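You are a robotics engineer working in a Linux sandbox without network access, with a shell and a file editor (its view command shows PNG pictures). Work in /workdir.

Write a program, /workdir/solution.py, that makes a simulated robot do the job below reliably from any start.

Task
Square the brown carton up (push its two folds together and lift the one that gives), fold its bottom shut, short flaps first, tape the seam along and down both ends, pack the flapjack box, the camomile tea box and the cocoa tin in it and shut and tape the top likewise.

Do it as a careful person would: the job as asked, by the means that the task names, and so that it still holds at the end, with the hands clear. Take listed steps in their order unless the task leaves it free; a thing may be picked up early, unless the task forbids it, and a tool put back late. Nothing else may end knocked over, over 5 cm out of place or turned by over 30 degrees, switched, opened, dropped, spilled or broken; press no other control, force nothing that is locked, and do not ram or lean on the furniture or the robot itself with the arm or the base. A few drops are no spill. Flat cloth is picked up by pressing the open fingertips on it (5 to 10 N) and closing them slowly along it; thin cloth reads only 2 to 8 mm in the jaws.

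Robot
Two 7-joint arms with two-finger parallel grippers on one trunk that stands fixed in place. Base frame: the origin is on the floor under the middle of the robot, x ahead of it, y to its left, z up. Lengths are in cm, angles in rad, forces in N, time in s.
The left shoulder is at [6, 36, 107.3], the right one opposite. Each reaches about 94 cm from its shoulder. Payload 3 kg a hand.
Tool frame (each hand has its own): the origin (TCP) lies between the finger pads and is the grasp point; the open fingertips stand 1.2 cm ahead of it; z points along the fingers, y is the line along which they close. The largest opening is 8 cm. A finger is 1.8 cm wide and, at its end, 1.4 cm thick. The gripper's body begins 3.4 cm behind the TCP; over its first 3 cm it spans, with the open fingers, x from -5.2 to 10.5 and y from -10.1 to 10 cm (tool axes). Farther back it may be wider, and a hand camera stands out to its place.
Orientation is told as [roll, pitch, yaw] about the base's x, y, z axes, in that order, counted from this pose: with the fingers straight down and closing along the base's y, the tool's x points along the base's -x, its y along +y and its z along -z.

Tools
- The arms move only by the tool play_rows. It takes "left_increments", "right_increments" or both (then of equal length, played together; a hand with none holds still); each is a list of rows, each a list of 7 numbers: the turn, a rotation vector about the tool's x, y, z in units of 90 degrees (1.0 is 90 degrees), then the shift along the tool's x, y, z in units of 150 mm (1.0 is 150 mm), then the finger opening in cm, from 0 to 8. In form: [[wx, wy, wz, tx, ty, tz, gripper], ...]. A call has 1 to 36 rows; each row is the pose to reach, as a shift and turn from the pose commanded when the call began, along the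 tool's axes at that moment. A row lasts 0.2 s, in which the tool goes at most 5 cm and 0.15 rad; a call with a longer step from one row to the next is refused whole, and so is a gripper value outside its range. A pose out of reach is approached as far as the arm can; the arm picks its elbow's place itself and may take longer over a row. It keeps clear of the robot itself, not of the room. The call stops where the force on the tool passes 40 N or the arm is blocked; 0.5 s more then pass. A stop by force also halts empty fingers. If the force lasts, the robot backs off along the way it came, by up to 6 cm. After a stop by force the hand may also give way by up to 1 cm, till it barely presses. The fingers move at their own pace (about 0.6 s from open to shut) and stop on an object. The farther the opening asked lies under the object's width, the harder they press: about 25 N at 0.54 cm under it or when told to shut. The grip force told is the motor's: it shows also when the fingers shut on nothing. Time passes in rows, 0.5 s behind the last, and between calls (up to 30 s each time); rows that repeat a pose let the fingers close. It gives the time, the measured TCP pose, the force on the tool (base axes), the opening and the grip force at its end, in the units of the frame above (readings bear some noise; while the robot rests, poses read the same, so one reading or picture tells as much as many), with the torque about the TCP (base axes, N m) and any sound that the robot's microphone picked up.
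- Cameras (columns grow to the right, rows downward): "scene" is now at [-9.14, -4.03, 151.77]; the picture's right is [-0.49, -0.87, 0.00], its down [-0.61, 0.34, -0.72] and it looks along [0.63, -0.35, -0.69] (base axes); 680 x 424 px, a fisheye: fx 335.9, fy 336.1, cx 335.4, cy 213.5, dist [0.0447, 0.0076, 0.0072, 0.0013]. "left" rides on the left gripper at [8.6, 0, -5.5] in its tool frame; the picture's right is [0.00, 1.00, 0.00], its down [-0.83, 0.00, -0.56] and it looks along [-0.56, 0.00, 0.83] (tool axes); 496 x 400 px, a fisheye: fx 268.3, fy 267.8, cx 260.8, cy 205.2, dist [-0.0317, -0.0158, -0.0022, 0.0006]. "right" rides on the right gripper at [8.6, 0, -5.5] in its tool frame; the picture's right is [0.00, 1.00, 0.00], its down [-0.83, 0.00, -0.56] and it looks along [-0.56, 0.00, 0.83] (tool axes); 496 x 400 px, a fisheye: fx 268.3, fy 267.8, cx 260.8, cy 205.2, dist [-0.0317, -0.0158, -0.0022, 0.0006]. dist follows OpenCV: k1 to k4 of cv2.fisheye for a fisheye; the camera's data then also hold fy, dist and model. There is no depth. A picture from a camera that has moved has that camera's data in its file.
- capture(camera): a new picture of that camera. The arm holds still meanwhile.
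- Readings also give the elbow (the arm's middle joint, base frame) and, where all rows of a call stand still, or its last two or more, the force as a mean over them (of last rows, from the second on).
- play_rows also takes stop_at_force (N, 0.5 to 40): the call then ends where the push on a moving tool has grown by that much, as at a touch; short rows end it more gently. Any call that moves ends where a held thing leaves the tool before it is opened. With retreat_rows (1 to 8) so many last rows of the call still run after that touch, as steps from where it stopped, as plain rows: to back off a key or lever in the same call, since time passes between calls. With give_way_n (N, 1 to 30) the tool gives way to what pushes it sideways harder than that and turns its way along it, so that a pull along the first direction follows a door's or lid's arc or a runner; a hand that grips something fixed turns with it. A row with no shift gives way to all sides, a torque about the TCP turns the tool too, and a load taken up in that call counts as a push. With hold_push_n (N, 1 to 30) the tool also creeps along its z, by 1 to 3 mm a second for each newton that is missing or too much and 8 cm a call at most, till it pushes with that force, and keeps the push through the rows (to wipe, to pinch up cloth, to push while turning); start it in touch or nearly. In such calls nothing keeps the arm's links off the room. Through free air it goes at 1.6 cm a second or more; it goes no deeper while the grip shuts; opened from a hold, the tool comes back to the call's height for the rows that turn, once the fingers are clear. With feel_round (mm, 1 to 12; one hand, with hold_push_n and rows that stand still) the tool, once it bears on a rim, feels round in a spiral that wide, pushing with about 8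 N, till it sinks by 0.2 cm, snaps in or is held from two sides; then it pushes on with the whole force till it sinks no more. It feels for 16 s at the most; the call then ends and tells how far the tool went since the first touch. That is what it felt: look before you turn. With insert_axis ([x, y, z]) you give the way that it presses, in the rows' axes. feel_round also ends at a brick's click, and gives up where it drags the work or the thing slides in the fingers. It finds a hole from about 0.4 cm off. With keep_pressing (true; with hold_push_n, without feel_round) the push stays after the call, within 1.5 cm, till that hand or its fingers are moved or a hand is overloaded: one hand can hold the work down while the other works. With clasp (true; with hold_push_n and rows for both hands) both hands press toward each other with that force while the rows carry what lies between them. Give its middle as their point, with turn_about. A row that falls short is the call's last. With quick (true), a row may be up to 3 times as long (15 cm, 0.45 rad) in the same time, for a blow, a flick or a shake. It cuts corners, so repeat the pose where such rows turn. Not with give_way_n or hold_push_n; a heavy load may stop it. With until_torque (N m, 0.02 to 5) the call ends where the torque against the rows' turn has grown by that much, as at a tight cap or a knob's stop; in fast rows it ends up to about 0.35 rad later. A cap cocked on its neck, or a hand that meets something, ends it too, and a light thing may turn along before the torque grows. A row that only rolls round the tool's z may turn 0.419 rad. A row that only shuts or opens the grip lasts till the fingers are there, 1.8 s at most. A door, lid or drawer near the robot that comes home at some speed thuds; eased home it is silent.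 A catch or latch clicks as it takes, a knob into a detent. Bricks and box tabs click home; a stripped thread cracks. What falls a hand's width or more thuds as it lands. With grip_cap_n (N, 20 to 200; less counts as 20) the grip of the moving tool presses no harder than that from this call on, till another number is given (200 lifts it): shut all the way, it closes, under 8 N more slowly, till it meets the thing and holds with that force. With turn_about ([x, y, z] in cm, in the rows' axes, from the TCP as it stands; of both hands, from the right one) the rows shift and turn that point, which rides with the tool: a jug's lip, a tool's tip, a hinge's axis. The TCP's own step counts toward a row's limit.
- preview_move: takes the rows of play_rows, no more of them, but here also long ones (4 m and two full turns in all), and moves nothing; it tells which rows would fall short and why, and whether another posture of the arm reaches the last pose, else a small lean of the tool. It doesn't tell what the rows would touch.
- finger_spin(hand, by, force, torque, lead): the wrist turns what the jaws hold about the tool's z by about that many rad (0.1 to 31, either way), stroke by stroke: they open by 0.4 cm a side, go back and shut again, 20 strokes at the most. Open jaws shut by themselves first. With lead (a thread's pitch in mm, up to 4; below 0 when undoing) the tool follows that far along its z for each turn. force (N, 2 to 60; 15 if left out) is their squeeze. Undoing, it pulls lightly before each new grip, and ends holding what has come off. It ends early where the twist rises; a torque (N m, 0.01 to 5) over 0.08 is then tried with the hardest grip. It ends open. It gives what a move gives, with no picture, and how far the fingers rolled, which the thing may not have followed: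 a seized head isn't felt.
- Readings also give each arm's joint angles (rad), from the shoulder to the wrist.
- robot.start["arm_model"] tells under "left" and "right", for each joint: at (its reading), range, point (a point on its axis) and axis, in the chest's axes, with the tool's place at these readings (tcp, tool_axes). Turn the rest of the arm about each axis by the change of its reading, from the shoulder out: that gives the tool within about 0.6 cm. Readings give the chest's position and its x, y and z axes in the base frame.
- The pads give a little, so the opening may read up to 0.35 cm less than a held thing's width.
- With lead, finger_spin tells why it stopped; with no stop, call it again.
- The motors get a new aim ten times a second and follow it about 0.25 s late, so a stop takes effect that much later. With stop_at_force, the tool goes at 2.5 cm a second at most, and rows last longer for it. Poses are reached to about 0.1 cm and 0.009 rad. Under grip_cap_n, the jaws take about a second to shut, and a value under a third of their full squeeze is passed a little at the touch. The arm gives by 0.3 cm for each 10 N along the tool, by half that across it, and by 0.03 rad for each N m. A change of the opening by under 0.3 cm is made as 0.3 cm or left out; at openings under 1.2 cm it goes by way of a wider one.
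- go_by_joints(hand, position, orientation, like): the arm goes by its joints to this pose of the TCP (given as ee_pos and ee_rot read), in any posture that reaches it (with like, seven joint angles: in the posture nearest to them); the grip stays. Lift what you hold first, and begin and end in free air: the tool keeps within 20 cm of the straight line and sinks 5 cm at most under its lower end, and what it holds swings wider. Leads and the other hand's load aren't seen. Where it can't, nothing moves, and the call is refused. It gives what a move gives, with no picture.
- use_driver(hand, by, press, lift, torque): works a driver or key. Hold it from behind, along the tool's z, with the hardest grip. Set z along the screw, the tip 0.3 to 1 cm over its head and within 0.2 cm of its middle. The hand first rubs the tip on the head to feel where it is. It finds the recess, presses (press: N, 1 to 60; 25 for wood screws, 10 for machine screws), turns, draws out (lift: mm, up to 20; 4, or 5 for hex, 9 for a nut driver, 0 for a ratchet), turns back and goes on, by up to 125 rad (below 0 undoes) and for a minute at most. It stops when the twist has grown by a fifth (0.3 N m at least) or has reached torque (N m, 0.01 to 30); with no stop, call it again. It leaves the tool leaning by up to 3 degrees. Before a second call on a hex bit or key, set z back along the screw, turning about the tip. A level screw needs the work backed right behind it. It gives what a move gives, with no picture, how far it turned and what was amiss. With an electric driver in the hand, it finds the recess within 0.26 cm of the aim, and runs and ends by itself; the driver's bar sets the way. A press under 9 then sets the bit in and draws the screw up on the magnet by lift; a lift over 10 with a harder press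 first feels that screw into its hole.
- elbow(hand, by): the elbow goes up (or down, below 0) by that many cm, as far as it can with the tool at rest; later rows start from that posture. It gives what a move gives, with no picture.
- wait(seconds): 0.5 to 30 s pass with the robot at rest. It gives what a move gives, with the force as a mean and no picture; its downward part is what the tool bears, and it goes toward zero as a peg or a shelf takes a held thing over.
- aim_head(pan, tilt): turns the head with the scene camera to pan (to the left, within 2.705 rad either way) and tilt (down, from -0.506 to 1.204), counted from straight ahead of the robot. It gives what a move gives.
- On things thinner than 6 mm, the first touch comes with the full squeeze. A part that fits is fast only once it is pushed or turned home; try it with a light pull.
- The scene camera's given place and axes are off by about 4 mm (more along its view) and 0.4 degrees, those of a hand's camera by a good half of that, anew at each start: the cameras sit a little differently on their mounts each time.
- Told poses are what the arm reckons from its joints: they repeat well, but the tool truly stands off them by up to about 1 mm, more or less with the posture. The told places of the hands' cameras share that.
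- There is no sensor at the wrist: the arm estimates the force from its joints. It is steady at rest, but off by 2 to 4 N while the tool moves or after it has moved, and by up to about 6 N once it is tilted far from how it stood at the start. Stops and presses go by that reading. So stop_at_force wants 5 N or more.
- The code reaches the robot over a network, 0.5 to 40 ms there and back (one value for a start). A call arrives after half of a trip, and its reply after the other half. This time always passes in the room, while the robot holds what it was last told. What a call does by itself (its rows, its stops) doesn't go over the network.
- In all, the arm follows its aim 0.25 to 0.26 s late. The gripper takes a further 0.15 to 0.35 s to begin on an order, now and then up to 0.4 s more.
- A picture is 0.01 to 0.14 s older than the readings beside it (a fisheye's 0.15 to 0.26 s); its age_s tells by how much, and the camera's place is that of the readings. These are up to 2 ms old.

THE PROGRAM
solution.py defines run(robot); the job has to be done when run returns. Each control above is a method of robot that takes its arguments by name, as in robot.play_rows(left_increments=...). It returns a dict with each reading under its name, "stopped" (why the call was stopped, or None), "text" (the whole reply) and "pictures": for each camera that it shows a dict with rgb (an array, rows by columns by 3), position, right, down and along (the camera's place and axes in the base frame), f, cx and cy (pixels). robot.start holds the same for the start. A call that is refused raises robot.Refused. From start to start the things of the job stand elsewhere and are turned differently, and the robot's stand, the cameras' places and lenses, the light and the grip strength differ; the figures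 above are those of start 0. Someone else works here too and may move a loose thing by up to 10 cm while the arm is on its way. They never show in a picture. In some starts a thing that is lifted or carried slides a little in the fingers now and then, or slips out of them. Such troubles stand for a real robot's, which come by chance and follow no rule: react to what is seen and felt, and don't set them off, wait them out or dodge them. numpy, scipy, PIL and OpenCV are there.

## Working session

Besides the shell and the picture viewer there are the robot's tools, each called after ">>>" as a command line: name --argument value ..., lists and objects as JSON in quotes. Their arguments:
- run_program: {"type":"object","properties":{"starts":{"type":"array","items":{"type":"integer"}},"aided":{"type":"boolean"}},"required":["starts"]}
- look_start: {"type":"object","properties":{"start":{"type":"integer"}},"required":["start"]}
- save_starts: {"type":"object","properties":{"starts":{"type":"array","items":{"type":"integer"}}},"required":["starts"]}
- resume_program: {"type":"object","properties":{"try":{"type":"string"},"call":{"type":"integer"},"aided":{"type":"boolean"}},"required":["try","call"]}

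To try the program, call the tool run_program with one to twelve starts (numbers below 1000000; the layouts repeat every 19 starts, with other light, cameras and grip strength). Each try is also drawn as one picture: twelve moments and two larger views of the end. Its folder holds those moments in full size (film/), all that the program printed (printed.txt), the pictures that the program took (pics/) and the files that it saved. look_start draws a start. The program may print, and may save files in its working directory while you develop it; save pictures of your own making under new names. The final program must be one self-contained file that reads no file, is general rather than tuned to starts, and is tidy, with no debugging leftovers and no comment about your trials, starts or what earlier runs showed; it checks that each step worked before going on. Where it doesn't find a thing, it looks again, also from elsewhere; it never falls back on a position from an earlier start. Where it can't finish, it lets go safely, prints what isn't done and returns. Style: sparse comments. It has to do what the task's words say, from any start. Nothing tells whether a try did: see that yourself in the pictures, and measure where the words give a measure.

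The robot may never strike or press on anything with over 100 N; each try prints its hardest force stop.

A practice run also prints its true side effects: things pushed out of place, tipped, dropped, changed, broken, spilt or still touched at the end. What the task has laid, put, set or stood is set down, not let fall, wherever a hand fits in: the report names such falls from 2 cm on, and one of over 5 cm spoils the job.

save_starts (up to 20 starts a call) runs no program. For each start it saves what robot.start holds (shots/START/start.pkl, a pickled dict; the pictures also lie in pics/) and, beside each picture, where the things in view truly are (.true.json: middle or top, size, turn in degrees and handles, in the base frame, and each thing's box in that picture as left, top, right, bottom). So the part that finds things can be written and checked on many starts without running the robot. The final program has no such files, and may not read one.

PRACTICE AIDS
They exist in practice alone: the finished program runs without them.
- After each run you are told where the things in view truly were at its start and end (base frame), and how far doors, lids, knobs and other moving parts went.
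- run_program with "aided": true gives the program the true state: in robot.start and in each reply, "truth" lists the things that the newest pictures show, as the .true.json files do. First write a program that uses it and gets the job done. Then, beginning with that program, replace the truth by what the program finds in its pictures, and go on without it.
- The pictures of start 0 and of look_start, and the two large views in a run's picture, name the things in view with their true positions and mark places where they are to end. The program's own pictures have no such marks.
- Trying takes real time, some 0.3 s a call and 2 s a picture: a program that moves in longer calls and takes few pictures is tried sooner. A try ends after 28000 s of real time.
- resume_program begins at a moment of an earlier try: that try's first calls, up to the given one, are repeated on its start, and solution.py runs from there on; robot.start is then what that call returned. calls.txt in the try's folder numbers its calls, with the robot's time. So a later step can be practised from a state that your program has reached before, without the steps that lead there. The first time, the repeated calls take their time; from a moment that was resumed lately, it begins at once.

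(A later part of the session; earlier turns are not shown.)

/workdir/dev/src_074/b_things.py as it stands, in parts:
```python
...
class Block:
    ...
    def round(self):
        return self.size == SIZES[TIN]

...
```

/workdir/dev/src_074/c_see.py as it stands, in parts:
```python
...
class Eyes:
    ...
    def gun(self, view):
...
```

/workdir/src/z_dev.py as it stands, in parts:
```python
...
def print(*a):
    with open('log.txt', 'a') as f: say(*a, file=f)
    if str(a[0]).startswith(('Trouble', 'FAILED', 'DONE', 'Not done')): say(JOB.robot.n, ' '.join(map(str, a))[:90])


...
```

```bash
cd /workdir && cat src/z_dev.py; cat mk.py; cat dev/ed.py; cat dev/pv.py; cat dev/v.py
```

```text
import pickle, os, sys, time, traceback
np.set_printoptions(precision=1, suppress=True)
say = print


def print(*a):
    with open('log.txt', 'a') as f: say(*a, file=f)
    if str(a[0]).startswith(('Trouble', 'FAILED', 'DONE', 'Not done')): say(JOB.robot.n, ' '.join(map(str, a))[:90])


def facts(views):
    T = {}
    for v in views:
        v = v if isinstance(v, dict) else v.picture
        T.update({t['name'].replace('brown carton ', ''): t for t in v.get('truth', [])})
    return T


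class TrueEyes:
    def table_edges(self, views):
        p = views[0] if isinstance(views[0], dict) else views[0].picture
        def prof(P):
            d = P - p['position']; x, y, z = d @ p['right'], d @ p['down'], d @ p['along']
            r = np.hypot(x, y); t = np.arctan2(r, z); k = p['dist']
            s = t * (1 + k[0]*t**2 + k[1]*t**4 + k[2]*t**6 + k[3]*t**8) / r
            g = cv2.remap(p['rgb'], (p['f']*x*s+p['cx']).astype('f4'), (p['fy']*y*s+p['cy']).astype('f4'), 1).astype(float).mean(2)
            return np.log(np.median(g, 1))
        xs = np.arange(43, 58, .2); ys = np.arange(28, 60, .2)
        g = prof(np.stack(np.broadcast_arrays(xs[:, None], np.arange(-10, 28, .5)[None], 74.), -1)); f = xs[2:-2][np.argmax(g[4:]-g[:-4])]
        g = prof(np.stack(np.broadcast_arrays(np.arange(57, 85, .5)[None], ys[:, None], 74.), -1)); l = ys[2:-2][np.argmax((g[:-4]-g[4:]) > 0.15)+1]
        return f, l

    def flat_carton(self, views):
        c = TrueEyes.carton(self, views, None, [LYING])
        return c

    def carton(self, views, guess, stances, spread=1):
        T = facts(views)
        if TRUTH and 'brown carton' not in T: T = {**facts([JOB.arms.picture('scene')]), **T}
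        c = T.get('brown carton')
        if not c: return None
        skew = next((T[k]['now'] if 'back' not in k else 180 - T[k]['now'] for k in ('left wall', 'right wall', 'back wall') if k in T), 87)
        p = V(*c['centre'][:2], TABLE)
        if c['tilt'] < 30: return Carton(LYING, p, c['yaw'], skew)
        up = c['centre'][2] < 83
        a = toward(c['yaw']); n = toward(c['yaw'] + (-90 if up else 90))
        M = p + a * 7.5 * cs(skew)[0] + n * 7.67
        end = 'top' if up else 'bottom'
        names = dict(right='front', left='back', near='right' if up else 'left', far='left' if up else 'right')
        flaps = {k: T.get(f'{v} {end} flap', {}).get('now', 90) for k, v in names.items()}
        return Carton(UPRIGHT if up else BOTTOM_UP, M, wrap(c['yaw'] + 180 * up), skew, flaps)

    def gun(self, view):
        g = facts([view]).get('red tape gun')
        if not g: return None
        u = toward(g['yaw']); v = toward(g['yaw'] + 90); c = V(*g['centre'][:2], TABLE)
        over = (V(*g['handles'][0]) - c) @ v > 0
        return Gun(c - 4.2 * u + (1.5 if over else -1.5) * v, g['yaw'], 90 if 45 < g['tilt'] < 135 else 180 * int(over))

    def item(self, view, name, guess=None):
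        t = facts([view]).get(name)
        if not t: return None
        L, W, H = SIZES[name]
        if 45 < t['tilt'] < 135: W, H = H, W
        return Block(V(*t['centre'][:2], TABLE), t['yaw'], (L, W, H), name)


class Counting:
    def __init__(self, robot, n):
        self.r, self.n, self.Refused, self.start, self.stage = robot, n, robot.Refused, robot.start, ''
    def __getattr__(self, name):
        def call(**kw):
            self.n += 1
            out = getattr(self.r, name)(**kw)
            if name == 'capture':
                pic = out['pictures'][kw['camera']]; pic['truth'] = out.get('truth', [])
                pic['camera'], pic['call'], pic['stage'] = kw['camera'], self.n, self.stage
                pic['reply'] = {k: v for k, v in JOB.arms.reply.items() if k.startswith(('left_', 'right_'))}
                pic['guess'] = repr(JOB.carton)
                pickle.dump({**pic, 'rgb': cv2.imencode('.png', pic['rgb'])[1]}, open('%03d_%s.pkl' % (self.n, kw['camera']), 'wb'))
            elif 'out of reach' in out['text']:
                print('  SHORT', self.n, [l[:6] + l[22:] for l in out['text'].split('\n') if 'out of reach' in l])
            if name == 'play_rows' and TRACE[0] <= self.n <= TRACE[1]:
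                self.n += 1; c = TrueEyes.carton(None, [self.r.capture(camera='scene')], None, None)
                print('   T', self.n, [f.name + ':%d' % f.lineno for f in traceback.extract_stack() if f.name not in ('move', 'play', 'both', 'call', 'travel')][-1], brief(c), V(*out['left_contact_force']), V(*out['right_contact_force']))
            if name != 'capture' and out['stopped'] and 'as was asked' not in out['stopped']: print('  STOP', self.n, out['stopped'][:110])
            return out
        return call


def brief(x):
    if isinstance(x, Carton): return '%s (%.1f,%.1f) %.1f sk%.0f %s' % (x.stance, *x.place[:2], x.yaw, x.skew, ' '.join('%s%.0f' % (k[0], v) for k, v in x.flaps.items()) + ' TAPED' * x.taped)
    if isinstance(x, Gun): return '(%.1f,%.1f) %.1f %s' % (*x.place[:2], x.yaw, 'TILT %d' % x.tilt if x.tilt else '')
    if isinstance(x, Block): return '%s (%.1f,%.1f) %.0f h%.1f' % (x.name[:4], *x.place[:2], x.yaw, x.size[2])
    return str(np.round(x, 1) if isinstance(x, tuple) else x)


SCORE, _best = [0], best


def best(fits):
    out = _best(fits); SCORE[0] = out[0]
    return out


def logged(name):
    f = getattr(Eyes, name)
    def g(self, *a, **k):
        t0 = time.process_time(); out = f(self, *a, **k); extra = ''
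        first = a[0] if isinstance(a[0], list) else [a[0]]
        if facts(first) and not TRUTH and hasattr(TrueEyes, name): extra = ' | true ' + brief(getattr(TrueEyes, name)(self, *a, **k))
        print(' ', JOB.robot.n, name, '%.2f' % SCORE[0], brief(out) if out is None or not isinstance(out, (int, np.integer)) else out, extra, '%.0fs' % (time.process_time() - t0) if time.process_time() - t0 > 3 else '')
        return out
    setattr(Eyes, name, g)


def note(self, way, top, s):
    A = self.arms; m = A.measured('right'); q = m.p + m.R @ rot(Y, -GUN_PITCH) @ ROLLER - top; F = A.force('right')
    T = rot(Y, GUN_PITCH) @ m.R.T @ V(*A.reply['right_torque'])
    snd = ' '.join(l for l in A.reply['text'].split('\n') if 'heard' in l)
    print('    %.1f,%.1f,%d d%.2f,%.2f F%.0f,%.0f T%.2f w%.2f L%.0f %s' % (*way, q @ s - way[0], q[2] - way[1], F @ s, F[2], T[2], A.width('right'), A.force('left')[2], 'r' * snd.count('rip') + 'S' * snd.count('snap')))


def run(robot):
    global JOB
    for n in ('table_edges', 'flat_carton', 'carton', 'gun', 'item', 'untaped', 'packed'):
        if hasattr(Eyes, n): logged(n)
    move = Arms.move
    def mv(A, *a, **k):
        out = move(A, *a, **k); f = sys._getframe(1)
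        if f.f_code.co_name == 'roll': note(JOB, f.f_locals['ways'][-1], f.f_back.f_locals['top'], f.f_back.f_locals['s'])
        if f.f_code.co_name == 'touch' and f.f_back.f_code.co_name == 'set_down' and out:
            print('    set down %.2f off' % (A.measured(a[0]).p[2] - f.f_back.f_locals['goal'].p[2]), k['stop_at_force'], A.force(a[0]))
        if f.f_code.co_name == 'feel':
            print('    feel %.2f gives %.2f' % ((JOB.roller() - f.f_locals['top']) @ f.f_locals['axis'], (A.measured('right').p - A.aim['right'].p) @ f.f_locals['axis']))
        return out
    Arms.move = mv
    recover = Job.recover
    def rec(job, trouble, *a):
        print('  at', job.robot.n, type(trouble).__name__, [f.name + ':%d' % f.lineno for f in traceback.extract_tb(trouble.__traceback__)][:8], job.arms.force('left'), job.arms.force('right'), job.arms.width('left'), job.arms.width('right'), job.arms.aim['left'].p, job.arms.aim['right'].p)
        job.robot.capture(camera='scene'); recover(job, trouble, *a)
    Job.recover = rec
    grip = Arms.grip
    def gr(A, hand, *a, **k):
        try: grip(A, hand, *a, **k)
        finally: print('    grip', hand, A.width(hand), A.reply[hand + '_grip_force'])
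    Arms.grip = gr
    JOB = job = Job(Counting(robot, RESUME['call'] if RESUME else 0))
    first = 0
    if RESUME:
        first = RESUME['stage']
        for k, v in eval(RESUME['state'], {**globals(), 'array': np.array, 'np': np}).items(): setattr(job, k, v)
        for h in HANDS: job.arms.aim[h].gap = job.arms.width(h) if job.arms.width(h) < 7.7 else 8.0
    for i, (name, step) in enumerate(job.steps()):
        if i < first or i > LAST: continue
        job.robot.stage = name
        with np.printoptions(precision=3):
            state = repr({k: v for k, v in vars(job).items() if k not in ('robot', 'arms', 'eyes', 'views', 'lookouts', 'unload')})
        open('stages.txt', 'a').write(repr(dict(stage=i, call=job.robot.n, state=state)) + '\n')
        print('==', i, name, job.robot.n)
        if not job.attempt(step):
            print('FAILED', name); return
    print('DONE', job.robot.n)
import sys, argparse
p=argparse.ArgumentParser(); p.add_argument('--truth',action='store_true'); p.add_argument('--resume',nargs=2); p.add_argument('--last',type=int,default=99); p.add_argument('--tries',type=int,default=3); p.add_argument('--final',action='store_true'); p.add_argument('--extra'); p.add_argument('--trace',nargs=2,type=int,default=[0,0])
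a=p.parse_args(); R=lambda f: open('/workdir/src/'+f).read()
s=R('a_base.py')+R('b_things.py')+R('c_truth.py' if a.truth else 'c_see.py')+R('d_job.py')
if a.final: s+=R('e_run.py')
else:
    res=None
    if a.resume:
        res=[r for r in map(eval,open(f'/workdir/runs/{a.resume[0]}/stages.txt')) if r['stage']==int(a.resume[1])][0]; print('resume at call',res['call'])
    s+=f'TRACE, TRUTH, RESUME, LAST, TRIES = {a.trace}, {a.truth}, {res!r}, {a.last}, {a.tries}\n'+R('z_dev.py')
    if a.extra: s+=open(a.extra).read()
open('/workdir/solution.py','w').write(s); compile(s,'solution.py','exec')
def edit(p, *pairs):
    p='/workdir/src/'+p; s=open(p).read()
    for a,b in pairs:
        if isinstance(a,tuple): i=s.index(a[0]); a=s[i:s.index(a[1],i)]
        assert s.count(a)==1,(s.count(a),a)
        s=s.replace(a,b)
    open(p,'w').write(s)
import sys,glob,pickle,os,time,json; sys.path.insert(0,'/workdir/dev')
from v import loadp,find,tile
R_=lambda f: open('/workdir/src/'+f).read()
exec(R_('a_base.py')+R_('b_things.py')+R_('c_see.py'))
TRUTH=False
exec(R_('z_dev.py').split('class Counting')[0].replace('def print(','def _print(')); exec('def brief'+R_('z_dev.py').split('def brief')[1].split('def logged')[0])
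class FA(Arms):
    def __init__(self,r): self.reply=r
def mk(f):
    p=loadp(f); v=View(p,FA(p['reply'])); v.pic=p; v.file=f; return v
def files(pat): return sorted(glob.glob('/workdir/runs/'+pat))
TE=TrueEyes()
EY=Eyes()
def draw(v,shape,place,yaw,im=None,col=(0,255,0)):
    im=v.pic['rgb'].copy() if im is None else im; R=rot(Z,yaw); P=shape.edges[:,0]; P=P[shape.visible(P,(v.position-place)@R)]
    for x,y in v.pixels(place+P@R.T): cv2.circle(im,(int(x*16),int(y*16)),10,col,-1,cv2.LINE_AA,4)
    return im
def up(im): return np.ascontiguousarray(im[::-1,::-1])
def truth_at(v):
    return v
import sys, glob, pickle, os, cv2, numpy as np
from PIL import Image, ImageDraw
def loadp(f):
    p=pickle.load(open(f,'rb'))
    if 'rgb' in p: p['rgb']=cv2.imdecode(p['rgb'],1)
    else:
        d=os.path.dirname(f); A=sorted(glob.glob(d+'/*.pkl')); B=[b for b in sorted(glob.glob(d+'/pics/*.png')) if not os.path.basename(b).startswith('000')]
        p['rgb']=np.array(Image.open(B[A.index(f)]).convert('RGB'))
    return p
def find(run,n): return glob.glob(f'/workdir/runs/{run}*/{int(n):03d}_*.pkl')[0]
def tile(ims,cols,sc=1.0,out='/tmp/a.png',labels=None):
    ims=[Image.fromarray(i).resize((int(i.shape[1]*sc),int(i.shape[0]*sc)),Image.LANCZOS) for i in ims]
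    w=max(i.width for i in ims); h=max(i.height for i in ims)
    M=Image.new('RGB',(w*cols,h*((len(ims)+cols-1)//cols)))
    for k,im in enumerate(ims):
        if labels: ImageDraw.Draw(im).text((3,3),labels[k],fill=(255,255,0))
        M.paste(im,((k%cols)*w,(k//cols)*h))
    M.save(out)
if __name__=='__main__':
    if os.path.exists('/tmp/a.png'): os.remove('/tmp/a.png')
    ims=[];L=[]
    for a in sys.argv[3:]:
        if ':' in a: run,a=a.split(':')
        if a[0]=='f': im=np.array(Image.open(glob.glob(f'/workdir/runs/{run}*/film/{int(a[1:]):02d}_*')[0]).convert('RGB')); im=cv2.resize(im,(496,im.shape[0]*496//im.shape[1]),interpolation=cv2.INTER_AREA)
        else:
            p=loadp(find(run,a)); im=p['rgb'][24:,100:596] if p['camera']=='scene' else p['rgb'][::-1,::-1]
        ims.append(np.ascontiguousarray(im)); L.append(run+':'+a)
    tile(ims,int(sys.argv[1]),float(sys.argv[2]),labels=L)
```

```bash
cd /workdir && ls runs | grep 076; for s in 71 73; do echo "--- $s"; sed -n '/== 3/,$p' runs/076_start$s/log.txt | grep -v '^    [-0-9]' | cut -c1-190 | head -30; done
```

```text
076_start50
076_start52
076_start53
076_start65
076_start66
076_start67
076_start68
076_start69
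076_start70
076_start71
076_start72
076_start73
--- 71
== 3 shut and tape the bottom 87
  91 carton 1.27 bottom up (66.8,-8.9) -90.8 sk82 r0 l-3 f42 n2  | true bottom up (66.7,-8.9) -91.0 sk81 r1 l-4 n-0 f38 4s
    grip right 0.32 23.7
  102 carton 1.29 bottom up (62.2,-3.1) -28.0 sk80 r0 l-4 f44 n-2  | true bottom up (62.2,-3.1) -28.0 sk79 r-0 l-5 n-0 f38 4s
  110 carton 1.21 bottom up (63.0,-2.4) -36.4 sk87 r3 l0 f90 n4  | true bottom up (63.0,-2.4) -36.0 sk87 r-0 l-1 n-0 f98 4s
  120 carton 1.23 bottom up (62.9,-1.1) -38.8 sk88 r2 l0 f64 n93  | true bottom up (62.9,-1.1) -38.0 sk87 r-1 l-1 n94 f56 4s
    grip right 0.32 24.3
  131 carton 1.29 bottom up (62.1,-3.0) -28.0 sk89 r2 l-2 f63 n76  | true bottom up (62.1,-3.0) -28.0 sk87 r-0 l-1 n72 f56 4s
  151 carton 1.17 bottom up (63.2,-3.7) -33.8 sk88 r93 l93 f93 n74  | true bottom up (63.2,-3.4) -33.0 sk88 r90 l90 n90 f90 
  156 gun 1.27 (76.4,-60.9) -12.9   | true (76.6,-60.7) -14.0  
    grip right 2.19 23.7
  167 gun 1.05 (66.0,-44.2) -98.9   | true (66.3,-44.2) -100.0  
    grip right 2.19 23.8
  STOP 171 stopped in row 7 (right hand): the held thing left the tool; the commanded pose is now the measured one
  at 171 Trouble ['fetch_gun:1402', 'take_gun:1372', 'mv:1803', 'move:207', 'play:186', 'check_holds:204'] [-0.9  1.1  4.2] [0.  1.9 1.9] 2.5 0.0 [55.3  0.4 94.6] [ 66.  -44.2  87.1]
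Trouble: a thing slipped out of the right hand
  179 carton 1.16 bottom up (63.1,-3.6) -33.8 sk87 r93 l93 f93 n81  | true bottom up (63.3,-3.4) -33.0 sk88 r90 l90 n90 f90 
  182 gun 1.18 (63.7,-40.1) -95.0   | true None 
  187 gun 1.26 (64.1,-39.5) -94.8   | true (64.3,-39.7) -96.0  
    grip right 2.21 23.8
  198 gun 1.06 (65.9,-44.2) -99.3   | true (66.2,-44.3) -100.0  
    grip right 2.21 24.0
    feel 12.17 gives 0.30
    feel 0.86 gives 0.33
    feel 12.12 gives 0.26
  244 carton 1.18 bottom up (63.3,-3.4) -33.8 sk88 r93 l93 f90 n90  | true bottom up (63.4,-3.5) -33.0 sk87 r90 l90 n90 f90 4s
  244 untaped 1.18 0  
  244 untaped 1.18 0  
  244 untaped 1.18 0  
== 4 turn the carton over 244
--- 73
== 3 shut and tape the bottom 94
  98 carton 1.24 bottom up (66.3,-9.7) -90.2 sk82 r0 l-4 f51 n2  | true bottom up (66.3,-9.3) -90.0 sk84 r1 l-3 n0 f45 4s
    grip right 0.31 38.8
  109 carton 1.24 bottom up (62.0,-3.2) -28.9 sk82 r0 l-6 f51 n-4  | true bottom up (61.9,-2.9) -28.0 sk82 r0 l-5 n0 f44 4s
  117 carton 1.19 bottom up (62.6,-2.6) -34.5 sk88 r2 l0 f93 n-4  | true bottom up (62.4,-2.3) -34.0 sk87 r0 l-1 n0 f91 4s
  127 carton 1.22 bottom up (63.2,-2.0) -32.5 sk87 r-2 l0 f60 n76  | true bottom up (63.1,-2.0) -32.0 sk87 r-1 l-1 n71 f55 4s
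    grip right 0.31 38.9
  138 carton 1.23 bottom up (62.2,-3.2) -29.4 sk88 r-2 l0 f63 n76  | true bottom up (62.0,-3.1) -28.0 sk87 r-1 l-1 n71 f55 3s
  158 carton 1.14 bottom up (63.5,-3.7) -35.0 sk88 r93 l93 f93 n81  | true bottom up (63.3,-3.8) -34.0 sk88 r90 l90 n90 f90 
  163 gun 1.23 (74.7,-70.5) 27.9   | true (74.6,-70.2) 28.0  
    grip right 2.18 39.1
  174 gun 1.07 (66.0,-44.1) -99.8   | true (66.2,-44.1) -100.0  
    grip right 2.18 38.9
    feel 12.13 gives 0.32
    feel 0.87 gives 0.32
    feel 12.37 gives 0.30
  220 carton 1.09 bottom up (63.9,-4.2) -34.3 sk89 r90 l90 f90 n90 TAPED  | true bottom up (63.6,-3.9) -33.0 sk88 r90 l90 n90 f90 3s
  220 untaped 1.09 0  
  220 untaped 1.09 0  
  220 untaped 1.09 0  
== 4 turn the carton over 220
  224 carton 1.10 upright (63.8,-4.1) -34.3 sk92 r64 l0 f4 n-2  | true bottom up (63.6,-3.9) -33.0 sk88 r90 l90 n90 f90 6s
== 5 open its top 224
  228 carton 1.10 upright (63.8,-4.1) -34.0 sk93 r64 l0 f4 n0  | true bottom up (63.6,-3.9) -33.0 sk88 r90 l90 n90 f90 3s
  SHORT 230 ['right h, approached as far as the arm can: row 21 (row 21: the arm would meet the other arm; short by 0.7 cm and 0.105 rad)']
  at 230 Trouble ['attempt:1657', 'spread_flaps:1535', 'bring_to_place:1142', 'go:841', 'travel:239', 'play:194', 'require:25'] [-0.6  0.9  0.5] [3.7 1.6 1.2] 7.99 3.99 [ 56.   26.  110.1] [
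Trouble: the right hand fell short
  238 carton 1.09 upright (63.8,-4.0) -34.3 sk93 r63 l0 f4 n0  | true bottom up (63.6,-3.9) -33.0 sk88 r90 l90 n90 f90 3s
  SHORT 240 ['right h, approached as far as the arm can: row 22 (row 22: the arm would meet the other arm; short by 1.0 cm and 0.14 rad)']
  at 240 Trouble ['attempt:1657', 'spread_flaps:1535', 'bring_to_place:1142', 'go:841', 'travel:239', 'play:194', 'require:25'] [-0.7  1.  -0.2] [ 3.2 -0.7  0.9] 7.99 3.99 [ 56.   26.1 110. 
```

```bash
cd /workdir && for s in 66 70 68; do echo "--- $s"; sed -n '/== 8/,$p' runs/076_start$s/log.txt | cut -c1-170 | head -48; done
```

```text
--- 66
--- 70
== 8 shut and tape the top 481
  485 carton 1.13 upright (61.9,-3.3) -28.4 sk86 r-4 l-9 f0 n2  | true upright (61.8,-3.2) -28.0 sk87 r-8 l-8 n0 f-0 
  495 carton 1.16 upright (61.9,-3.0) -28.1 sk86 r-6 l-6 f60 n2  | true upright (62.0,-3.0) -28.0 sk87 r-8 l-8 n0 f56 3s
  505 carton 1.13 upright (62.5,-3.7) -26.6 sk86 r-4 l-6 f58 n60  | true upright (62.5,-3.6) -26.0 sk87 r-8 l-8 n58 f56 3s
  525 carton 1.14 upright (62.9,-3.2) -31.8 sk86 r93 l93 f92 n82  | true upright (63.0,-3.3) -32.0 sk88 r90 l90 n90 f90 
  530 gun 1.11 (66.0,-44.2) -100.0   | true (65.9,-44.2) -100.0  
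    grip right 2.21 43.1
    14.0,-4.5,-65 d0.03,-0.00 F2,-6 T-0.09 w2.19 L14 
    feel 12.39 gives 0.28
    12.4,-4.5,-65 d0.34,-0.07 F10,-4 T-0.44 w2.19 L21 
    12.4,-3.6,-68 d0.35,-0.21 F12,-6 T-0.84 w2.19 L21 
    12.4,-2.4,-72 d0.35,-0.10 F10,-5 T-0.57 w2.19 L21 r
    12.4,-1.0,-77 d0.37,-0.15 F12,-8 T-0.61 w2.19 L21 r
    12.4,-0.1,-80 d0.15,0.53 F7,-3 T0.02 w2.19 L21 r
    11.5,1.1,0 d-0.12,0.06 F2,-7 T0.23 w2.19 L20 
    10.9,2.0,2 d-0.03,0.02 F2,-6 T0.18 w2.19 L20 
    feel 0.86 gives 0.35
    3.0,0.9,2 d-0.26,0.35 F3,0 T0.19 w2.19 L19 rr
    -4.0,0.9,2 d-0.23,0.35 F4,1 T0.06 w2.19 L14 rr
    -10.5,0.9,2 d-0.31,0.36 F2,0 T0.12 w2.19 L14 r
    -12.3,1.1,2 d-0.19,0.20 F2,-5 T0.19 w2.19 L14 
    -13.9,-1.1,82 d-0.24,0.13 F2,-5 T0.22 w2.21 L14 r
    feel 12.43 gives 0.33
    -12.5,-4.8,82 d-0.26,0.02 F-6,-5 T0.58 w2.21 L16 r
    -12.5,-4.8,60 d-0.01,0.13 F-1,-7 T0.57 w2.21 L18 
    -12.5,-4.8,45 d-0.02,0.09 F-1,-6 T0.54 w2.21 L18 
    -12.5,-4.8,38 d-0.26,0.15 F-3,-6 T0.78 w2.21 L17 S
    -14.5,-4.8,36 d0.19,0.26 F1,-6 T0.17 w2.21 L19 
  578 carton 1.13 upright (63.2,-3.4) -31.6 sk86 r90 l90 f90 n90 TAPED  | true upright (63.3,-3.4) -32.0 sk87 r90 l90 n90 f90 
  578 untaped 1.13 0  
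  578 untaped 1.13 0  
  578 untaped 1.13 0  
== 9 put the tape gun back 578
  584 gun 1.10 (66.5,-44.1) -99.3   | true (66.5,-44.1) -100.0  
    grip right 2.19 42.8
  595 gun 1.24 (75.4,-72.6) -5.4   | true (75.3,-72.8) -6.0  
DONE 596
--- 68
== 8 shut and tape the top 361
  365 carton 1.05 upright (62.2,-3.1) -30.7 sk86 r-6 l-6 f0 n0  | true upright (61.9,-3.0) -30.0 sk87 r-7 l-8 n-0 f0 
  375 carton 1.02 upright (62.2,-2.8) -30.4 sk87 r-6 l-4 f57 n4  | true upright (62.0,-2.8) -29.0 sk87 r-7 l-8 n-0 f56 
  385 carton 1.08 upright (61.9,-2.8) -30.0 sk86 r-6 l-4 f58 n56  | true upright (61.6,-2.9) -28.0 sk87 r-7 l-8 n55 f56 3s
  405 carton 1.19 upright (62.2,-1.6) -34.2 sk88 r93 l90 f92 n82  | true upright (62.1,-2.1) -34.0 sk88 r90 l90 n90 f90 
  410 gun 0.96 (65.8,-44.6) -99.2   | true (66.3,-43.6) -100.0  
    grip right 2.2 23.6
    14.0,-4.5,-65 d0.05,-0.24 F2,-3 T-0.14 w2.20 L17 
    feel 11.60 gives 0.32
    11.6,-4.5,-65 d0.30,0.03 F10,-6 T-0.62 w2.20 L21 
    11.6,-3.6,-68 d0.29,-0.05 F9,-4 T-0.33 w2.20 L22 
    11.6,-2.4,-72 d0.30,-0.04 F10,-4 T-0.44 w2.20 L22 
    11.6,-1.0,-77 d0.30,-0.04 F11,-6 T-0.55 w2.20 L22 
    11.6,-0.1,-80 d0.12,0.40 F5,-2 T0.19 w2.20 L22 
    10.8,1.1,0 d-0.05,0.15 F3,-4 T-0.05 w2.20 L22 
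    10.2,2.0,2 d-0.03,0.17 F4,-6 T0.03 w2.20 L21 
    feel 0.19 gives 0.31
    3.0,0.2,2 d0.19,0.26 F4,3 T0.03 w2.20 L18 
    -4.0,0.2,2 d0.17,0.26 F4,5 T0.09 w2.20 L24 
    -10.5,0.2,2 d0.16,0.28 F5,6 T0.16 w2.20 L24 
    -12.3,0.3,2 d0.12,-0.20 F3,-4 T-0.04 w2.20 L24 
    -13.9,-1.1,82 d0.05,-0.12 F4,-5 T0.14 w2.23 L25 
    feel 11.52 gives 0.29
    -11.5,-4.8,82 d-0.33,-0.06 F-3,-5 T0.39 w2.23 L30 
    -11.5,-4.8,60 d-0.11,-0.04 F1,-5 T0.58 w2.26 L30 
    -11.5,-4.8,45 d-0.11,-0.00 F2,-4 T0.55 w2.26 L30 
    -11.5,-4.8,38 d-0.34,-0.03 F-1,-4 T0.62 w2.29 L30 
    -11.5,-4.8,32 d-0.36,-0.05 F-0,-6 T0.60 w2.32 L31 
    -11.5,-4.8,26 d-0.56,-0.01 F-1,-2 T0.84 w2.32 L30 
    -13.5,-4.8,36 d-0.07,-0.06 F3,-4 T0.17 w2.26 L30 
  STOP 453 stopped in row 8 (right hand): the force on the tool passed its limit at 40 N (the readings are from after the
  at 453 Trouble ['attempt:1657', '<lambda>:1669', 'seal:1492', 'lay_gun_down:1390', 'mv:1803', 'move:207', 'play:188', 'require:25'] [-1.9 -1.1  2.4] [ 2.1 -0.7 -0.3] 4.
Trouble: stopped in row 8 (right hand): the force on the tool passed its limit at 40 N (the readings are from after the stop); the commanded pose is now the measured one
  STOP 456 stopped in row 8 (right hand): the force on the tool passed its limit at 46 N (the readings are from after the
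  463 gun 0.84 (75.8,-49.0) 165.7 TILT 90  | true (75.9,-50.2) 165.0 TILT 90 
  466 gun 0.89 (76.1,-48.8) 163.1 TILT -90  | true (75.9,-50.2) 165.0 TILT 90 
  473 gun 1.15 (79.9,-37.7) 166.0   | true (79.7,-37.8) 165.0  
  483 gun 1.05 (68.4,-42.6) 141.8   | true (68.7,-43.3) 141.0  
    grip right 2.2 23.7
  494 gun 0.97 (65.9,-44.4) -100.0   | true (66.4,-43.6) -100.0  
  499 carton 0.57 None  | true upright (70.9,-17.6) 41.0 sk87 r44 l42 n88 f89 3s
  at 502 TypeError ['attempt:1657', '<lambda>:1669', 'seal:1487', 'see_carton:869', 'search:861', '<lambda>:870', 'g:1784'] [-1.   1.   1.5] [0.9 0.9 0.4] 8.0 8.0 [ 55.1 
Trouble: TrueEyes.carton() takes 4 positional arguments but 5 were given
  509 carton 0.57 None  | true upright (70.9,-17.6) 41.0 sk87 r44 l42 n88 f89 3s
  at 512 TypeError ['attempt:1657', '<lambda>:1669', 'seal:1487', 'see_carton:869', 'search:861', '<lambda>:870', 'g:1784'] [-0.1  0.3  0. ] [-0.1  0.7  0.9] 8.0 8.0 [ 55
Trouble: TrueEyes.carton() takes 4 positional arguments but 5 were given
  519 carton 0.55 None  | true upright (70.9,-17.6) 41.0 sk87 r44 l42 n88 f89 
  at 522 TypeError ['attempt:1657', '<lambda>:1669', 'seal:1487', 'see_carton:869', 'search:861', '<lambda>:870', 'g:1784'] [-0.5  1.2 -0.8] [-0.3  0.   1. ] 8.0 8.0 [ 55
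```

```bash
cd /workdir && cat > dev/t_pass.py <<'E'
import glob,re,sys
for f in sorted(glob.glob('runs/0[67]*/log.txt')):
    if int(f[5:8])<int(sys.argv[1]): continue
    L=open(f).read().split('\n'); cur=None; gun=''; stage=''
    for l in L:
        if l.startswith('=='): stage=l.split()[1]
        if re.match(r'  \d+ gun ',l): gun=l
        if l.startswith('    grip right 2.'): g=l.split()[-1]
        if l.startswith('    14.0,'):
            m=re.findall(r'\(([-\d.]+),([-\d.]+)\)',gun)
            err=[round(float(a)-float(b),1) for a,b in zip(*m)] if len(m)==2 else None
            cur=dict(f=f[5:-8],st=stage,g=g,sc=gun.split()[2],err=err,feel=[],r='',d=[]);
        elif cur is not None:
            if l.startswith('    feel'): 
                cur['feel'].append(l.split()[1]+'/'+l.split()[3])
            elif re.match(r'    [-\d]',l):
                cur['r']+=(l.split()[-1] if l.split()[-1][0] in 'rS' else '.')[0]
                if l.startswith('    3.0,'): cur['d'].append(l.split()[1])
            else:
                print(cur['f'],cur['st'],cur['g'],cur['sc'],cur['err'],' '.join(cur['feel']),cur['r'],*cur['d']); cur=None
E
python dev/t_pass.py 73 | cut -c1-200
```

```text
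073_start38 3 43.2 0.98 [-0.3, -0.3] 5/gives 5/gives .r.r..r d0.05,0.33
073_start38 8 43.0 0.97 [-0.4, -0.4] 5/gives 5/gives ..rrr..r d0.20,0.31
073_start39 3 26.0 1.09 [-0.3, -0.6] 5/gives 5/gives .r.r..r d0.08,0.32
073_start39 8 25.5 1.09 [-0.2, -0.3] 5/gives 5/gives ..rr...r d0.04,0.36
073_start40 3 28.5 1.02 [-0.3, -0.2] 5/gives 5/gives ..rr..r d0.06,0.38
073_start40 8 29.3 1.02 [-0.3, -0.4] 5/gives 5/gives .r.rr..r d0.14,0.33
073_start41 3 37.1 1.10 [-0.2, -0.3] 5/gives 5/gives .r.r..r d0.13,0.39
073_start41 8 37.2 1.11 [-0.2, -0.3] 5/gives 5/gives ..rr...r d-0.12,0.52
073_start42 3 35.0 1.06 [0.0, -0.4] 5/gives 5/gives .r.r..r d-0.08,0.35
073_start42 8 34.9 1.08 [0.0, -0.3] 5/gives 5/gives .r.rr..r d0.03,0.36
073_start43 3 25.6 1.10 [-0.5, -0.3] 5/gives 5/gives .r.r..r d-0.02,0.37
073_start43 8 24.8 1.11 [-0.6, -0.2] 5/gives 5/gives ..rr...r d0.15,0.34
073_start44 3 26.2 1.01 [-0.3, -0.5] 5/gives 5/gives .r.r..r d0.08,0.35
073_start44 8 25.5 1.07 [-0.4, -0.6] 5/gives 5/gives ..rr...r d0.05,0.36
073_start45 3 21.7 1.05 [-0.4, 0.2] 5/gives 5/gives ..rr..r d-0.13,0.48
073_start45 8 22.1 1.08 [-0.5, 0.1] 5/gives 5/gives ..r.rr.r d-0.07,0.36
073_start46 3 23.7 1.04 [-0.5, -0.2] 5/gives 5/gives ..rr..r d0.10,0.28
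073_start46 8 23.9 1.05 [-0.4, -0.2] 5/gives 5/gives ..rr...r d0.12,0.35
073_start47 3 26.0 0.98 [-0.3, -0.6] 5/gives 5/gives .r.r..r d-0.01,0.33
073_start47 8 26.1 1.02 [-0.2, -0.6] 5/gives 5/gives .r.rr..r d0.11,0.33
073_start48 3 44.0 1.06 [-0.3, -0.3] 5/gives 5/gives .r.r..r d0.07,0.31
073_start48 8 44.2 1.08 [-0.2, -0.2] 5/gives 5/gives ..rr...r d0.07,0.31
073_start49 3 32.2 0.96 [-0.2, -1.0] 5/gives 5/gives .r.r..r d0.09,0.33
073_start49 8 32.0 0.96 [-0.2, -1.0] 5/gives 5/gives .r.rr..r d0.05,0.31
073_start49 8 32.1 0.97 [-0.1, -1.1] 5/gives 5/gives .r.rr..r d0.02,0.34
075_start53 8 41.3 1.09 [-0.3, -0.1]  
076_start50 3 25.8 1.04 [-0.3, 0.0] 12.01/0.30 0.76/0.35 12.08/0.28 .r.r..rrr.rr..S. d0.15,0.29
076_start50 8 26.3 1.05 [-0.3, 0.1] 11.85/0.31 0.71/0.33 12.70/0.25 ..rr...rrr..r..S. d0.03,0.34
076_start52 3 24.9 1.04 [0.0, -0.3] 13.16/0.02 12.81/0.00 12.46/0.12 12.11/0.41 0.69/0.32 11.75/0.31 .r.r..rrr..r..S. d-0.08,0.31
076_start52 8 24.0 1.05 [0.0, -0.3] 12.24/0.30 0.68/0.34 11.96/0.29 ..rr...rrr..r..S. d0.09,0.30
076_start65 3 31.2 1.06 [-0.1, -0.6] 12.25/0.35 0.27/0.35 11.24/0.30 .r.r..rrr..r..S. d0.12,0.29
076_start65 8 31.1 1.08 [-0.1, -0.6] 12.13/0.30 0.35/0.34 11.55/0.30 .r.rr..rrr..r..S. d0.08,0.28
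076_start66 3 36.4 1.11 [-0.7, 0.1] 12.31/0.36 0.91/0.18 0.56/0.15 0.21/0.27 .r.r..r...S d1.57,0.35
076_start66 3 36.0 1.17 [-0.5, 0.2] 14.05/0.38 ......
076_start67 3 22.9 1.05 [-0.3, -0.3] 11.72/0.28 0.58/0.34 12.00/0.29 .r.r..rrr..r..S. d-0.01,0.34
076_start67 8 22.7 1.08 [-0.2, -0.2] 12.07/0.27 0.73/0.35 12.24/0.32 ..rr...rrr..rr. d0.06,0.29
076_start68 3 23.6 0.93 [-0.4, -0.9] 11.84/0.28 0.19/0.34 11.26/0.28 .r.r..rrr..r..S. d-0.04,0.31
076_start68 8 23.6 0.96 [-0.5, -1.0] 11.60/0.32 0.19/0.31 11.52/0.29 ................... d0.19,0.26
076_start69 3 23.9 0.98 [-0.4, -0.4] 11.36/0.23 0.55/0.35 12.04/0.28 ..rr..rrr..r..S. d0.04,0.26
076_start69 8 23.7 0.97 [-0.4, -0.4] 11.30/0.30 0.37/0.33 12.06/0.26 ..rr...rrr..rr. d0.01,0.31
076_start70 3 43.1 1.11 [0.0, 0.0] 12.26/-0.04 11.91/-0.05 11.56/-0.05 11.21/-0.03 10.86/0.03 10.51/0.05 -0.42/0.08 -0.77/0.10 -1.12/0.14 ........... d1.01,-0.06
076_start70 3 43.2 1.12 [0.1, 0.0] 12.66/0.30 0.98/0.35 12.19/0.30 .r.r..rrr.rr..S. d-0.15,0.35
076_start70 8 43.1 1.11 [0.1, 0.0] 12.39/0.28 0.86/0.35 12.43/0.33 ..rrr..rrr.rr..S. d-0.26,0.35
076_start71 3 24.0 1.06 [-0.3, 0.1] 12.17/0.30 0.86/0.33 12.12/0.26 .r.r..rrr..r.S. d0.22,0.32
076_start72 3 28.8 1.05 [-0.1, -0.1] 12.22/0.29 0.84/0.33 11.95/0.31 .r.r..rrr.rr..S. d0.06,0.32
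076_start72 8 29.2 1.06 [-0.1, -0.1] 12.16/0.29 0.71/0.33 12.11/0.29 ..rr...rrr..r..S. d0.15,0.32
076_start73 3 38.9 1.07 [-0.2, 0.0] 12.13/0.32 0.87/0.32 12.37/0.30 ..rr..rrr.rr..S. d-0.08,0.44
```

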